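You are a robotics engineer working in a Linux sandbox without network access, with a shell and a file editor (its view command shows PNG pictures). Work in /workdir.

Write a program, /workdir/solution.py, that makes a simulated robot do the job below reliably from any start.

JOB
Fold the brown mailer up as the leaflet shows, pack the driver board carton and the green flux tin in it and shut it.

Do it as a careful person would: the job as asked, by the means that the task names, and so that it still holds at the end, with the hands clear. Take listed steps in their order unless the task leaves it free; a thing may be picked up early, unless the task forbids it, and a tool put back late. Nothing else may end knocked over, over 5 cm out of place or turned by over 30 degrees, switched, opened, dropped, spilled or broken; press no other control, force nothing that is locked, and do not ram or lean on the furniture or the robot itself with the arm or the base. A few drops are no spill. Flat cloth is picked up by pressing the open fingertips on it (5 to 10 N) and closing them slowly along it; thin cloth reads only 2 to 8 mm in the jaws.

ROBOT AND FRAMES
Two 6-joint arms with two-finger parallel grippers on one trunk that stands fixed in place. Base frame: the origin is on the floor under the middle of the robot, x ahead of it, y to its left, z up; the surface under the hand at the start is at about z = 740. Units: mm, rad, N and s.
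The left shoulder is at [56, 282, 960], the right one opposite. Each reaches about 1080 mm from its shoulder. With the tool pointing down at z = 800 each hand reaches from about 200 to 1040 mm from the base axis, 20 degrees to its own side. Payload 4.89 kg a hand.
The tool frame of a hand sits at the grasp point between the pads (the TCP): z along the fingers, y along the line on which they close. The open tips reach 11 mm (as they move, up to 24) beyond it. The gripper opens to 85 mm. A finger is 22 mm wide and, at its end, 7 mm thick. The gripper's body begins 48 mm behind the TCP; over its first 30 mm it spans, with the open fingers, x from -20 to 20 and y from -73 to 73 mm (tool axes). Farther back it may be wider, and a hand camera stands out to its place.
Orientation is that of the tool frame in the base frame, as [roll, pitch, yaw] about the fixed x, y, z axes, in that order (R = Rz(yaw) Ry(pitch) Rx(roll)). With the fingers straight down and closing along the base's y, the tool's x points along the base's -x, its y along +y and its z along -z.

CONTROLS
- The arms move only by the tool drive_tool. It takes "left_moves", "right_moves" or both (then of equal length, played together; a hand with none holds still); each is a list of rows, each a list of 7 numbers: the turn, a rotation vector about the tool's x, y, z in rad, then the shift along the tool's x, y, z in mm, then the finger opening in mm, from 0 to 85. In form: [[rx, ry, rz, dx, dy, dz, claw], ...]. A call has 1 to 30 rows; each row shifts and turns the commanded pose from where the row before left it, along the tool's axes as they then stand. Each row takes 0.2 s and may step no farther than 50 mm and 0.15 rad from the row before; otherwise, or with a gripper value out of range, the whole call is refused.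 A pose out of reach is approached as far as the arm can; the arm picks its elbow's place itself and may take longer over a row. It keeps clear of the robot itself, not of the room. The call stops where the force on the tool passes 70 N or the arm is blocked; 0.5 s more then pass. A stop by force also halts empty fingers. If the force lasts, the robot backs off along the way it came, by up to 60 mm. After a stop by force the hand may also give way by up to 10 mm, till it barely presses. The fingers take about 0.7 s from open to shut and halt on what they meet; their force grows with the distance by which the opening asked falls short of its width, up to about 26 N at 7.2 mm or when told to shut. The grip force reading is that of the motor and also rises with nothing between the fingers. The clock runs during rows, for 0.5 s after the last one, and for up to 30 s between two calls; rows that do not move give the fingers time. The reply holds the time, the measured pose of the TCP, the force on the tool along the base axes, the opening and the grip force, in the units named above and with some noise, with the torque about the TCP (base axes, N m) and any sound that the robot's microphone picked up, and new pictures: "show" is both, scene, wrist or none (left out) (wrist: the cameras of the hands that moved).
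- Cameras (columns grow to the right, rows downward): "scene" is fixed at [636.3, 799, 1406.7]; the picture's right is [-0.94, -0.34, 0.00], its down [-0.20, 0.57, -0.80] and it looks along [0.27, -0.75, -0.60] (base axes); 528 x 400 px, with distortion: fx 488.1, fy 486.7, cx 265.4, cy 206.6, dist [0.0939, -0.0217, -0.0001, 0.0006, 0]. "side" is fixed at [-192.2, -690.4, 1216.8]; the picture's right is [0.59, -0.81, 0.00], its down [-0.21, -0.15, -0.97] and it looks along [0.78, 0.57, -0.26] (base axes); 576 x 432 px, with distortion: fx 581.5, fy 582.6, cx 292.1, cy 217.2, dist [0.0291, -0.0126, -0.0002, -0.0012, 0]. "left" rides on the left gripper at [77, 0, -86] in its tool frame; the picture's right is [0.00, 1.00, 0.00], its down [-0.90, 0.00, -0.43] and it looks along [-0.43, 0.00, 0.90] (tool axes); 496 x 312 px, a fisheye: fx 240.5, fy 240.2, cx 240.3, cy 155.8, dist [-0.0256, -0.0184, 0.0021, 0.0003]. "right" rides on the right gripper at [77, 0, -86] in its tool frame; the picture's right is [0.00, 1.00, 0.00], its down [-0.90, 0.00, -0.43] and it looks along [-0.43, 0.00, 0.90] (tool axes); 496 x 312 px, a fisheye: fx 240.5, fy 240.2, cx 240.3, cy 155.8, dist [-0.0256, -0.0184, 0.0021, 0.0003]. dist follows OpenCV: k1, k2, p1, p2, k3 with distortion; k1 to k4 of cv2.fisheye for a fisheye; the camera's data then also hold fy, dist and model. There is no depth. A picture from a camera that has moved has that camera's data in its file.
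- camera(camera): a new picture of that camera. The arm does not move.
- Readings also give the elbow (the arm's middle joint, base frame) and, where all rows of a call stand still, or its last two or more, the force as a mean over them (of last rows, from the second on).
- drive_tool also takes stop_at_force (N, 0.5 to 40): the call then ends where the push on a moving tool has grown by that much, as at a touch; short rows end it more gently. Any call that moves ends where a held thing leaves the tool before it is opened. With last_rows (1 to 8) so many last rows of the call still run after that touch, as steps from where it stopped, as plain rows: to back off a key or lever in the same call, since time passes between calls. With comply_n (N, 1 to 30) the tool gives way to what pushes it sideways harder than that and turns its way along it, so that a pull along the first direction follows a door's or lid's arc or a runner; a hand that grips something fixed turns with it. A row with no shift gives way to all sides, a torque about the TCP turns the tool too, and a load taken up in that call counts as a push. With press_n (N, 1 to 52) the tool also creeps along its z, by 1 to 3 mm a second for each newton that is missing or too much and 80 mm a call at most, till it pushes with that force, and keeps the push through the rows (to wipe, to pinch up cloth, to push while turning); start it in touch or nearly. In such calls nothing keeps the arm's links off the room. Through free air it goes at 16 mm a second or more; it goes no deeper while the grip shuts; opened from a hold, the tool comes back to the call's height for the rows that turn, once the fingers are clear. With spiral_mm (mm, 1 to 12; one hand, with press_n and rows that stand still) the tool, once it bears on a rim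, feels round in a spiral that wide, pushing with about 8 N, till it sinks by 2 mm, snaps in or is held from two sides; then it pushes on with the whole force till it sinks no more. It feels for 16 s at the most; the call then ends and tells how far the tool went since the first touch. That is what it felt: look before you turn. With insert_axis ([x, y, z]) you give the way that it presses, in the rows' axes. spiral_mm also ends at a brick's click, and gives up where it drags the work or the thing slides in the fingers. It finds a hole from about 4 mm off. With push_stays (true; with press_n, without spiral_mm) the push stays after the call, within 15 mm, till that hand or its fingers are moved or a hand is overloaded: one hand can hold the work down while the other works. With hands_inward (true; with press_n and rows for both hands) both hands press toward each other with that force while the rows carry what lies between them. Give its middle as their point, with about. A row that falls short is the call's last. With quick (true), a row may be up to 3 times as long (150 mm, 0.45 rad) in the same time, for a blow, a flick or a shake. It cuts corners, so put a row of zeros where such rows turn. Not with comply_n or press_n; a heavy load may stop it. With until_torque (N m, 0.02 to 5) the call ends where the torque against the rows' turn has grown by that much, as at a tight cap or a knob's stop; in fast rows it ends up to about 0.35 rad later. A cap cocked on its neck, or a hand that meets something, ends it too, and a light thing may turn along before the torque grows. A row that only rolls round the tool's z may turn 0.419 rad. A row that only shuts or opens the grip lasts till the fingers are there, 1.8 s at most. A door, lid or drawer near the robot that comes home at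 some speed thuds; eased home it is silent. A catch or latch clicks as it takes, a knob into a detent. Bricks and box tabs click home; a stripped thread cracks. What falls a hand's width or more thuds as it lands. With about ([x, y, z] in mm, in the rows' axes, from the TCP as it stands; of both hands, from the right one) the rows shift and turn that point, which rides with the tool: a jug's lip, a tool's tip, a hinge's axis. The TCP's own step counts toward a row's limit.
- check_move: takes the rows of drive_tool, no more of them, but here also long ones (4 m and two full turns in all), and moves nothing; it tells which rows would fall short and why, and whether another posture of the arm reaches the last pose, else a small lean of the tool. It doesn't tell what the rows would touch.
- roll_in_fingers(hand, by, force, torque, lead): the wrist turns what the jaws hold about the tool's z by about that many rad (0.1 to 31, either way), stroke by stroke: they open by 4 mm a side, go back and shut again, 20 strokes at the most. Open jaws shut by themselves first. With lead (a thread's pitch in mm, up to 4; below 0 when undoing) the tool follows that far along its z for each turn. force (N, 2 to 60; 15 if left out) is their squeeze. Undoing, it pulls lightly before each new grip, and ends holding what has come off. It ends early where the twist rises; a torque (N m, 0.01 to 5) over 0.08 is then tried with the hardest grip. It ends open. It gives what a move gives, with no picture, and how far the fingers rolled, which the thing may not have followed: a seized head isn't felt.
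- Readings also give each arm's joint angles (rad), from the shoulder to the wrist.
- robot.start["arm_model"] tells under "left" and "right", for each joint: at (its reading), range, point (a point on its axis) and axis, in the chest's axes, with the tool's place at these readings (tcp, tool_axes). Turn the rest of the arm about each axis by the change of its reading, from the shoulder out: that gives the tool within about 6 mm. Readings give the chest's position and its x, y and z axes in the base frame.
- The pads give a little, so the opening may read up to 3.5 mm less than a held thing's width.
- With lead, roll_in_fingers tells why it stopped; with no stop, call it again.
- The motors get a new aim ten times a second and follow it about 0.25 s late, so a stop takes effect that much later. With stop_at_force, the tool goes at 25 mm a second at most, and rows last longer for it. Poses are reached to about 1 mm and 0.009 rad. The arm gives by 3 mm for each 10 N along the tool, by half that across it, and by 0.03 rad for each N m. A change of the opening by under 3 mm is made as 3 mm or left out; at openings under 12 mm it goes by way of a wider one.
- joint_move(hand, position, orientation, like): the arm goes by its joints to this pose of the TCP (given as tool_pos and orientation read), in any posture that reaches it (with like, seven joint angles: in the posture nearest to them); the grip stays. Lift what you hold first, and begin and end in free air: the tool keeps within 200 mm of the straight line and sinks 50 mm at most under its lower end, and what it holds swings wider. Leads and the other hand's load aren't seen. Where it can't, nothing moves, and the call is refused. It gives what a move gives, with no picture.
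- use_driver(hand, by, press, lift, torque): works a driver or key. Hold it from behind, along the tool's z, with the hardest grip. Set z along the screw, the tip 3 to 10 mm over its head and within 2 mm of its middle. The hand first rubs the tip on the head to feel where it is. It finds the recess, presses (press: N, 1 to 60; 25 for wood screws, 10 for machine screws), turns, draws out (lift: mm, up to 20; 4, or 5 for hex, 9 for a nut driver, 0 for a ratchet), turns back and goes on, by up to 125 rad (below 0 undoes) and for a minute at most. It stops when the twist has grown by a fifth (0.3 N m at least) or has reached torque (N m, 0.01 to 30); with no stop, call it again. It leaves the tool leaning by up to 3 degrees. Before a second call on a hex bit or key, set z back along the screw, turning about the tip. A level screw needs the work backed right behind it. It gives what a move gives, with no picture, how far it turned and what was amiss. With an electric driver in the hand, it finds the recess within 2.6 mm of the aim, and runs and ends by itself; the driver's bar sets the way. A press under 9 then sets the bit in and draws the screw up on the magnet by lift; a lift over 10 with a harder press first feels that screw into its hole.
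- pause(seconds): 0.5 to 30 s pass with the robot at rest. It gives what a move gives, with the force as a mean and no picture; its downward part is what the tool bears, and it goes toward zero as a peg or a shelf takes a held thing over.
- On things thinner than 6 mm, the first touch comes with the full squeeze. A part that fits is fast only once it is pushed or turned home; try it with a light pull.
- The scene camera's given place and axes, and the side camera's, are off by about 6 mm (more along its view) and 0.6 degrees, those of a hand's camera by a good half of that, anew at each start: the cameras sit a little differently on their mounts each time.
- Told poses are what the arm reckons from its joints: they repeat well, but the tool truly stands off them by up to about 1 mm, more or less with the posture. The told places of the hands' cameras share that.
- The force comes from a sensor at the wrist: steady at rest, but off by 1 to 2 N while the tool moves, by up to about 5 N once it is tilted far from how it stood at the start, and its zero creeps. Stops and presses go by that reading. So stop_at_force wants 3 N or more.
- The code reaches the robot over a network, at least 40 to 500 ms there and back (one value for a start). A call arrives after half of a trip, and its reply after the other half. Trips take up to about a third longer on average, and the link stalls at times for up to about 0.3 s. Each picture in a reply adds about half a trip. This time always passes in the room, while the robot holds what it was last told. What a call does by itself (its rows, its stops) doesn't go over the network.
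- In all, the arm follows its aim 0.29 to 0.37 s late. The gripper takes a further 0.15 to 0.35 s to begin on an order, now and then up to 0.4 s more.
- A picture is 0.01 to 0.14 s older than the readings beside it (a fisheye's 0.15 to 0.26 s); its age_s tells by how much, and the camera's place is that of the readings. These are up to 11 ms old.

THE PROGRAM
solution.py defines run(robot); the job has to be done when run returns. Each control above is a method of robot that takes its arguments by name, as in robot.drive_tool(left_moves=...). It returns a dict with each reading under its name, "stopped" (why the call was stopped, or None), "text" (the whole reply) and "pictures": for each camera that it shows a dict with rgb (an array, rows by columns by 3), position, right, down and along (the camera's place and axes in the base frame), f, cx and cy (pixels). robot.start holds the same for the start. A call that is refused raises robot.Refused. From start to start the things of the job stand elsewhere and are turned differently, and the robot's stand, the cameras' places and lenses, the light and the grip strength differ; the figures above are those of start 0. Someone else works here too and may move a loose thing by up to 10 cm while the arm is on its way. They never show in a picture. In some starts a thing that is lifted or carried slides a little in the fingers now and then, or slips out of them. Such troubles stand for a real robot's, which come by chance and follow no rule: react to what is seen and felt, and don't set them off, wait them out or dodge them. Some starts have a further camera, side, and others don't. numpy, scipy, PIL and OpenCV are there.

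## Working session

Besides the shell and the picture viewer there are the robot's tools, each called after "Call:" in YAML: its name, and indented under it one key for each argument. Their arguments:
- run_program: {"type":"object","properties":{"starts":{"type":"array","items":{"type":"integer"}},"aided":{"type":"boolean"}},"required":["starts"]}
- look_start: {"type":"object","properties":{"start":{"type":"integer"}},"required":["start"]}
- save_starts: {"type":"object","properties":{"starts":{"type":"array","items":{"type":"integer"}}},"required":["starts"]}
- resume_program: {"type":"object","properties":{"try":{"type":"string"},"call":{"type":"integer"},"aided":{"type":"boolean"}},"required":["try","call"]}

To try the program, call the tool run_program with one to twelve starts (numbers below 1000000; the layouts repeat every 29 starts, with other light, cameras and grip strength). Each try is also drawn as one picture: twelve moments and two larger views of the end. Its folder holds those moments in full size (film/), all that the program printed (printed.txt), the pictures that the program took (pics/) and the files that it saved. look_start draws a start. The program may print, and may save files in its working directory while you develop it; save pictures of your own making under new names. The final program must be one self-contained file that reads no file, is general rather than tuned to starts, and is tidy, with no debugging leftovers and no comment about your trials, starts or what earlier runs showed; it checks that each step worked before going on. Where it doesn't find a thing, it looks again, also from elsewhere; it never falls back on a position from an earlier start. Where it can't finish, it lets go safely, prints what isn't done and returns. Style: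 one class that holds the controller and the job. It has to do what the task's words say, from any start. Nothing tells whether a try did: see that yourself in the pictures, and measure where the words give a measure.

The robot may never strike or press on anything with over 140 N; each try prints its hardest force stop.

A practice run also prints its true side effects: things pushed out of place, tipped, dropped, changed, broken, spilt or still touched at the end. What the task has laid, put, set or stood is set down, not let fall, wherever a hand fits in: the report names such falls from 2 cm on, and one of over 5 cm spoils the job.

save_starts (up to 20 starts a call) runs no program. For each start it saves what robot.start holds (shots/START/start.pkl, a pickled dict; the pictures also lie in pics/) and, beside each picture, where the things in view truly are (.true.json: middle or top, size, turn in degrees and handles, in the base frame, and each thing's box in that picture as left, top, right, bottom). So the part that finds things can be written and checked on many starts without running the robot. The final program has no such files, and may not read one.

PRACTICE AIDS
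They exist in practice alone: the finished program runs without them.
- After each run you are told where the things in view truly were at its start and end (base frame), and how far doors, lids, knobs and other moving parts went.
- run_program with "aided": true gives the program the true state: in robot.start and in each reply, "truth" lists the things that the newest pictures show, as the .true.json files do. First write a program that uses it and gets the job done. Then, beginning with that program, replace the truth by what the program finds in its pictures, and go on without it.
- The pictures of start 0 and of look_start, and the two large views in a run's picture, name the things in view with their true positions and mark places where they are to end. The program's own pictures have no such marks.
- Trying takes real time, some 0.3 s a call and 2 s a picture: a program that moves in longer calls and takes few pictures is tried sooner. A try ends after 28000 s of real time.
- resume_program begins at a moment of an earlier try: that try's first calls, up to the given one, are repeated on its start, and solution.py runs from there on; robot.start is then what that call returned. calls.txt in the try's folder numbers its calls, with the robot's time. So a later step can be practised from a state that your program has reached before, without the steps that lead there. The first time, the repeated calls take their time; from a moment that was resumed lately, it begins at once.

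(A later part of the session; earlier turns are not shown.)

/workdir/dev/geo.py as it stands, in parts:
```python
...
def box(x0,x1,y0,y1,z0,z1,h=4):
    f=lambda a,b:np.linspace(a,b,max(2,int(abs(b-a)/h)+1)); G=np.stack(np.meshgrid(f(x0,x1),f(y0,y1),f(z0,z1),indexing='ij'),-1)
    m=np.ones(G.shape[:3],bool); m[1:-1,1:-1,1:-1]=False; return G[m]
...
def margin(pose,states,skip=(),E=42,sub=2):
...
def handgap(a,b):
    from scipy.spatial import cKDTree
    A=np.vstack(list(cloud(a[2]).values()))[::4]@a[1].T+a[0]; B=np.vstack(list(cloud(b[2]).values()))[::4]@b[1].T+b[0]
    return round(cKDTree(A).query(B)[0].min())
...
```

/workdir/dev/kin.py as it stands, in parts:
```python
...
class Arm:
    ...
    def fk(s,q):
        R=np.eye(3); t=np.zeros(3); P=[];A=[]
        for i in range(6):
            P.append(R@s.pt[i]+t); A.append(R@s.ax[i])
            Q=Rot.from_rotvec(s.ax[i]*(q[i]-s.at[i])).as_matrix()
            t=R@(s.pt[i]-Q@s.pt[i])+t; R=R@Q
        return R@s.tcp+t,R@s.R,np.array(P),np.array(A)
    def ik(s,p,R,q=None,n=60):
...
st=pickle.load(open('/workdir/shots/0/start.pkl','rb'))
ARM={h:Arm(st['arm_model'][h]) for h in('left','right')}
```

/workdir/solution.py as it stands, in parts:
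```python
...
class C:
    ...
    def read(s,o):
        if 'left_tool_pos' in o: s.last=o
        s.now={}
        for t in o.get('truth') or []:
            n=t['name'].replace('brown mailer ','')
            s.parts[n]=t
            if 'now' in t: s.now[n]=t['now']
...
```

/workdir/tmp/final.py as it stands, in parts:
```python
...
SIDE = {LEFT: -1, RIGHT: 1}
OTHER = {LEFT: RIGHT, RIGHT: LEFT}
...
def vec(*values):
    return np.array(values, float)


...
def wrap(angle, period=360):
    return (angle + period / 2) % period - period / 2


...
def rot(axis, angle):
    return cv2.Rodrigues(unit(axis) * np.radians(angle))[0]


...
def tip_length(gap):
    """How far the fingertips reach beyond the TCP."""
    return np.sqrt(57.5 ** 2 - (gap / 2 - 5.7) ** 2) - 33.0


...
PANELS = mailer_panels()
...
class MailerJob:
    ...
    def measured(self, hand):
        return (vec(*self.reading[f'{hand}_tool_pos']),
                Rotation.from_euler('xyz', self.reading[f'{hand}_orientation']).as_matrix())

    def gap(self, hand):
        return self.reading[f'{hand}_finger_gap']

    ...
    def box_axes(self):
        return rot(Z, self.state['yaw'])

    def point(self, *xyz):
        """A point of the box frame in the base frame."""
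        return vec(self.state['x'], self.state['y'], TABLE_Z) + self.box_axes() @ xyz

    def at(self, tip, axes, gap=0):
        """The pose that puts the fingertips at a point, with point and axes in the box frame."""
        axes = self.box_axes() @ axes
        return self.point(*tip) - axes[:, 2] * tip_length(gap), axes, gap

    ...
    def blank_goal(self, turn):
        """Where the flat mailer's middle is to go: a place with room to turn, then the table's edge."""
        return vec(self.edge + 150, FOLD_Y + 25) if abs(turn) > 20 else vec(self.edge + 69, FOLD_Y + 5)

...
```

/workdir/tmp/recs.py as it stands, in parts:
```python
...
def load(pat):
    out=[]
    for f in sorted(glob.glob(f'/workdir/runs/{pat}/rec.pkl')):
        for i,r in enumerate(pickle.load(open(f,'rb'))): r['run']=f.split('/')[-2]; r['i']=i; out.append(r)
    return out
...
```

```bash
cd /workdir && cat > dev/wrap.py <<'E'


# ======== dev wrapper ========
import pickle, sys, traceback, zlib, base64
np.set_printoptions(precision=1, suppress=True, linewidth=200)
CFG = dict(override=False, first=0, last=99, snap=None)
SHORT = lambda n: ''.join(w[0] if w != 'wing' else 'W' for w in n.split()) + ('p' if n == 'flap' else '')
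class Proxy:
    def __init__(s, r, job): s.r = r; s.start = r.start; s.Refused = r.Refused; s.n = 0; s.job = job
    def __getattr__(s, k):
        def f(**kw):
            s.n += 1; o = getattr(s.r, k)(**kw); s.job.take(o); return o
        return f
class Dev(MailerJob):
    def __init__(s, r):
        s.parts = {}; s.rec = []; s.stage = 'init'; s.take(r.start)
        start = r.start
        if CFG['snap']:
            snap = pickle.loads(zlib.decompress(base64.b64decode(CFG['snap'])))
            p = Proxy(r, s); p.start = dict(snap['start'], **{k: v for k, v in start.items() if k != 'arm_model'})
            super().__init__(p)
            s.__dict__.update(snap['vars'])
        else: super().__init__(Proxy(r, s))
        s.start0 = {k: s.robot.start[k] for k in s.robot.start if k != 'pictures' and k != 'truth'}
    def take(s, o):
        for t in o.get('truth') or []: s.parts[t['name'].replace('brown mailer ', '').replace('tuck ', '').replace('lid wing', 'wing')] = t
    def out(s, *a):
        with open('log.txt', 'a') as f: print(*a, file=f)
    def true(s):
        m = s.parts.get('brown mailer')
        if not m: return {}
        return dict({n: t['now'] for n, t in s.parts.items() if n in PANELS and 'now' in t}, x=m['centre'][0], y=m['centre'][1], yaw=m['yaw'])
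    def tline(s):
        t = s.true()
        if not t: return ''
        m = s.parts['brown mailer']; d = (vec(*m['centre']) - s.point(0, 0, 0)) @ s.box_axes()
        return f"box({d[0]:.0f} {d[1]:.0f} {d[2]:.0f}){wrap(t['yaw']-s.state['yaw']):.1f}" + (f" t{m['tilt']}" if m['tilt'] else '') + ' ' + ' '.join(
            f'{SHORT(n)}={t[n]:.0f}' for n in PANELS if n in t and abs(t[n] - s.state[n]) > 4)
    def drive(s, paths, *a, **kw):
        f = sys._getframe(1)
        while f.f_code.co_name in ('move', 'drive', 'press'): f = f.f_back
        try: return super().drive(paths, *a, **kw)
        finally:
            o = s.reading; t = f"  {s.robot.n} {o['clock']:.0f}s {f.f_code.co_name}:{f.f_lineno}"; Q = s.box_axes(); v = lambda x: '(' + ' '.join(f'{c:.0f}' for c in x) + ')'
            for h in SIDE:
                p, R = s.measured(h); t += ' ' + h[0].upper()
                if h in paths: t += v((p + R[:, 2] * tip_length(min(85, s.gap(h))) - s.point(0, 0, 0)) @ Q) + f'g{s.gap(h):.0f}'
                t += 'F' + v(vec(*o[h + '_ft_force']) @ Q)
            s.out(t, s.tline(), o.get('heard') or '', ('STOP ' + o['stopped'][11:110]) if o['stopped'] else '')
    def picture(s, hand):
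        v = super().picture(hand); f = sys._getframe(1); names = []
        while f: names.append(f.f_code.co_name); f = f.f_back
        s.rec.append(dict(tag=s.stage, by=names[:5], cam=hand, n=s.robot.n, state=dict(s.state), edge=s.edge, tint=dict(s.table_tint), parts=dict(s.parts), true=s.true(),
                          pic={k: v[k] for k in v if k not in ('card', 'table', 'white', 'green', 'blue', 'known', 'warm')},
                          o={k: x for k, x in s.reading.items() if k.startswith(('left', 'right'))}))
        return v
    def fit_mailer(s, views, free):
        r = super().fit_mailer(views, free)
        if s.stage in ('clear_the_way', 'place_blank'): s.out(f'# fit {len(views)} share {r:.2f} at', vec(s.state['x'], s.state['y'], s.state['yaw']), s.tline())
        return r
    def find_edge(s, views):
        r = super().find_edge(views); s.out('# edge', r, s.edge and round(s.edge, 1)); return r
    def find_item(s, name, *a, **kw):
        r = super().find_item(name, *a, **kw); t = s.parts.get(name)
        s.out('# item', name[-6:], r and (r[0], r[1]), t and ('true', t['centre'], t['yaw'], t['tilt'], 'inbox', (vec(*t['centre']) - s.point(0, 0, 0)) @ s.box_axes())); return r
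    def choose_grip(s, *a):
        r = super().choose_grip(*a); s.out('# grip', r[0], round(r[1]), r[2]); return r
    def fit_folds(s, view, creases):
        r = super().fit_folds(view, creases)
        s.out(f'# look {r:.2f}', {SHORT(c): round(s.state[c]) for c in creases}, f"E={s.state['x']-s.edge:.0f}", s.tline())
        if CFG['override']:
            t = s.true(); s.state.update({k: t[k] for k in (*creases, 'x', 'y', 'yaw') if k in t})
        return r
    def clear_hands(s):
        s.out('# FAILED', repr(sys.exc_info()[1])[:200]); super().clear_hands()
    def attempt(s, step, *a):
        s.stage = step.__name__ + ''.join('_' + x.split()[-1] for x in a); s.i += 1
        s.out(f'## {s.i} {s.stage} call {s.robot.n} {s.reading["clock"]:.0f}s')
        keep = {k: getattr(s, k) for k in ('aim', 'off_aim', 'holder', 'carrier', 'state', 'table_tint', 'edge', 'items', 'parts', 'reading')}
        keep['reading'] = {k: x for k, x in s.reading.items() if k not in ('pictures', 'truth')}
        pickle.dump(dict(vars=keep, start=s.start0, n=s.robot.n), open(f'snap{s.i}.pkl', 'wb'))
        try: return super().attempt(step, *a)
        finally: pickle.dump(s.rec, open('rec.pkl', 'wb'))
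    def steps(s):
        s.i = CFG['first'] - 1
        return super().steps()[CFG['first']:CFG['last'] + 1]
def run(robot):
    j = Dev(robot)
    try: j.run()
    except Exception: j.out(traceback.format_exc()); raise
    j.out('## end', f'{j.reading["clock"]:.0f}s', {SHORT(k): round(v) for k, v in j.true().items()})
E
cat > dev/dry2.py <<'E'
"""dry run of src pieces: IK + clearance along all rows; perception faked"""
import sys,json,numpy as np
sys.path.insert(0,'/workdir/dev')
import geo
from kin import ARM,st
from scipy.spatial.transform import Rotation as Rot
exec(compile(open('/workdir/tmp/final.py').read(),'final','exec'))
T=json.load(open('/workdir/tmp/truth.json')); N=sys.argv[1]; GEO=sys.argv[2:] ; t=T[N]
EDGE={824:590,710:590,771:640,785:640,805:590,707:590,730:590,797:590,770:590,754:640,851:590,724:640,777:640,758:640,718:590,746:590,738:590,825:640,783:640,810:640,691:590,887:590,756:640,794:590,788:640,731:590}
SH={'front wall':'fw','back wall':'bw','lid':'l','flap':'tf'}
for h in SIDE: SH.update({f'{h} {a}':h[0]+b for a,b in(('front ear','fe'),('back ear','be'),('wing','lW'),('outer wall','ow'),('wall top','wt'),('inner wall','iw'))})
class Fake:
    class Refused(Exception): pass
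    def __init__(s):
        s.q={h:ARM[h].at.copy() for h in ARM}; s.P={h:ARM[h].fk(s.q[h])[:2] for h in ARM}; s.g={h:85. for h in ARM}; s.t=0; s.n=0; s.job=None; s.w={}; s.start=dict(s.o(),arm_model=st['arm_model']); s.start['chest position']=[0,0,960]
    def o(s):
        o=dict(stopped=None,text='',clock=s.t,heard='click')
        for h in ARM: o[h+'_tool_pos']=s.P[h][0]; o[h+'_orientation']=Rot.from_matrix(s.P[h][1]).as_euler('xyz'); o[h+'_finger_gap']=max(s.g[h],s.w.get(h,0))
        return o
    def drive_tool(s,**kw):
        s.n+=1; j=s.job; f=sys._getframe(1); w=[]
        while f:
            if f.f_code.co_name not in('move','drive','press'): w.append(f'{f.f_code.co_name}:{f.f_lineno}')
            f=f.f_back
        for h in ARM:
            bad=None; sing=9; rows=kw.get(h+'_moves') or []; worst=(99,); hg=999
            for i,r in enumerate(rows):
                assert np.linalg.norm(r[:3])<=0.1501 and np.linalg.norm(r[3:6])<=50 and 0<=r[6]<=85,(r,w)
                p,R=s.P[h]; s.P[h]=(p+R@r[3:6],R@Rot.from_rotvec(r[:3]).as_matrix())
                if r[6]==0 and s.g[h]>0: s.w[h]={'steady':10,'pick':48}.get(w[0].split(':')[0],0)
                if r[6]>0: s.w[h]=0
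                s.g[h]=r[6]
                s.q[h],e=ARM[h].ik(*s.P[h],s.q[h]); sing=min(sing,abs(np.sin(s.q[h][4])),abs(np.sin(s.q[h][2])))
                if e>2 and not bad: bad=(i,round(e),s.q[h].round(2),s.P[h][0].round())
                if GEO and (GEO==['all'] or any(g in x for x in w for g in GEO)):
                    loc=lambda k:((s.P[k][0]-j.point(0,0,0))@j.box_axes(),j.box_axes().T@s.P[k][1],max(s.g[k],s.w.get(k,0)))
                    m=geo.margin(loc(h),[{SH[k]:j.state[k] for k in SH}],E=j.state['x']-(j.edge or 0),sub=5)
                    if m[0]<worst[0]: worst=(float(m[0]),m[1],f'{i+1}/{len(rows)}')
                    if len(kw.get(OTHER[h]+'_moves') or [])==0: hg=min(hg,geo.handgap(loc(h),loc(OTHER[h])))
            if bad or sing<0.3 or abs(s.q[h][5])>2.9 and rows: print('call',s.n,h,'BAD' if bad else 'sing',bad or round(sing,2),s.q[h].round(1),w[:2])
            if worst[0]<10 or hg<30: print('   ',w[0],h[0],worst,hg if hg<30 else '')
        s.t+=0.2*len(kw.get('left_moves') or kw.get('right_moves'))+0.7
        return s.o()
class Dry(MailerJob):
    def picture(s,h): return {}
    def search_mailer(s,views,middle,*a):
        if s.edge is None: m=t['brown mailer']; s.state.update(x=m['centre'][0],y=m['centre'][1],yaw=m['yaw'])
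    def stroke(s,st):
        super().stroke(st); turn=wrap(-90-s.state['yaw']); hub=s.point(0,20,0)[:2]; d=s.blank_goal(turn)-hub
        if len(st)==2: s.state['yaw']+=np.clip(turn,-65,65)
        hub=hub+d*min(1,130/np.linalg.norm(d+1e-9)); m=hub-20*rot(Z,s.state['yaw'])[:2,1]; s.state.update(x=m[0],y=m[1])
    def fit_mailer(s,*a): return 1
    def fit_folds(s,v,c):
        if 'front wall' in c: s.state['x']+=24; s.state['yaw']+=6
    def find_edge(s,v): s.edge=EDGE.get(round(t['brown mailer']['centre'][0]),640)-6; return True
    def find_item(s,n,*a): return s.items.get(n) or (vec(*t[n]['centre'][:2]),t[n]['yaw'])
    def clearance(s,*a): return lambda p:np.full(len(p),200.)
    def choose_grip(s,n,*a):
        r=super().choose_grip(n,*a); s.ch=getattr(s,'ch',[])+[(n[-3:],r[0][0],r[2])]; return r
    def clear_hands(s): print('FAILED',sys.exc_info()[1]); raise SystemExit
r=Fake(); r.job=j=Dry(r)
if len(sys.argv)>1 and 0: pass
j.run(); print(N,'dry',r.n,'calls',round(r.t),'s',j.ch)
E
cat > go.sh <<'E'
# usage: go.sh 'override=True,last=5' [run_dir stage]
cd /workdir; cat src/[a-e]_*.py > tmp/final.py; cat tmp/final.py dev/wrap.py > solution.py
echo "CFG.update($1)" >> solution.py
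if [ -n "$2" ]; then python3 - "$2" "$3" <<'P'
import sys,pickle,zlib,base64
b=open(f'runs/{sys.argv[1]}/snap{sys.argv[2]}.pkl','rb').read()
open('solution.py','a').write(f"CFG.update(first={sys.argv[2]},snap={base64.b64encode(zlib.compress(b))!r})\n"); print('resume at call',pickle.loads(b)['n'])
P
fi
python3 -c "import ast;ast.parse(open('solution.py').read())"; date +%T
E
./go.sh 'override=True'; time python3 dev/dry2.py 3
```

```text
14:01:57
The mailer is folded, packed and shut.
3 dry 160 calls 444 s [('ton', 'r', 22.0), ('ton', 'r', 22.0), ('tin', 'r', 22.0), ('tin', 'r', 22.0)]
real	0m9.076s
user	0m6.789s
sys	0m0.454s
```

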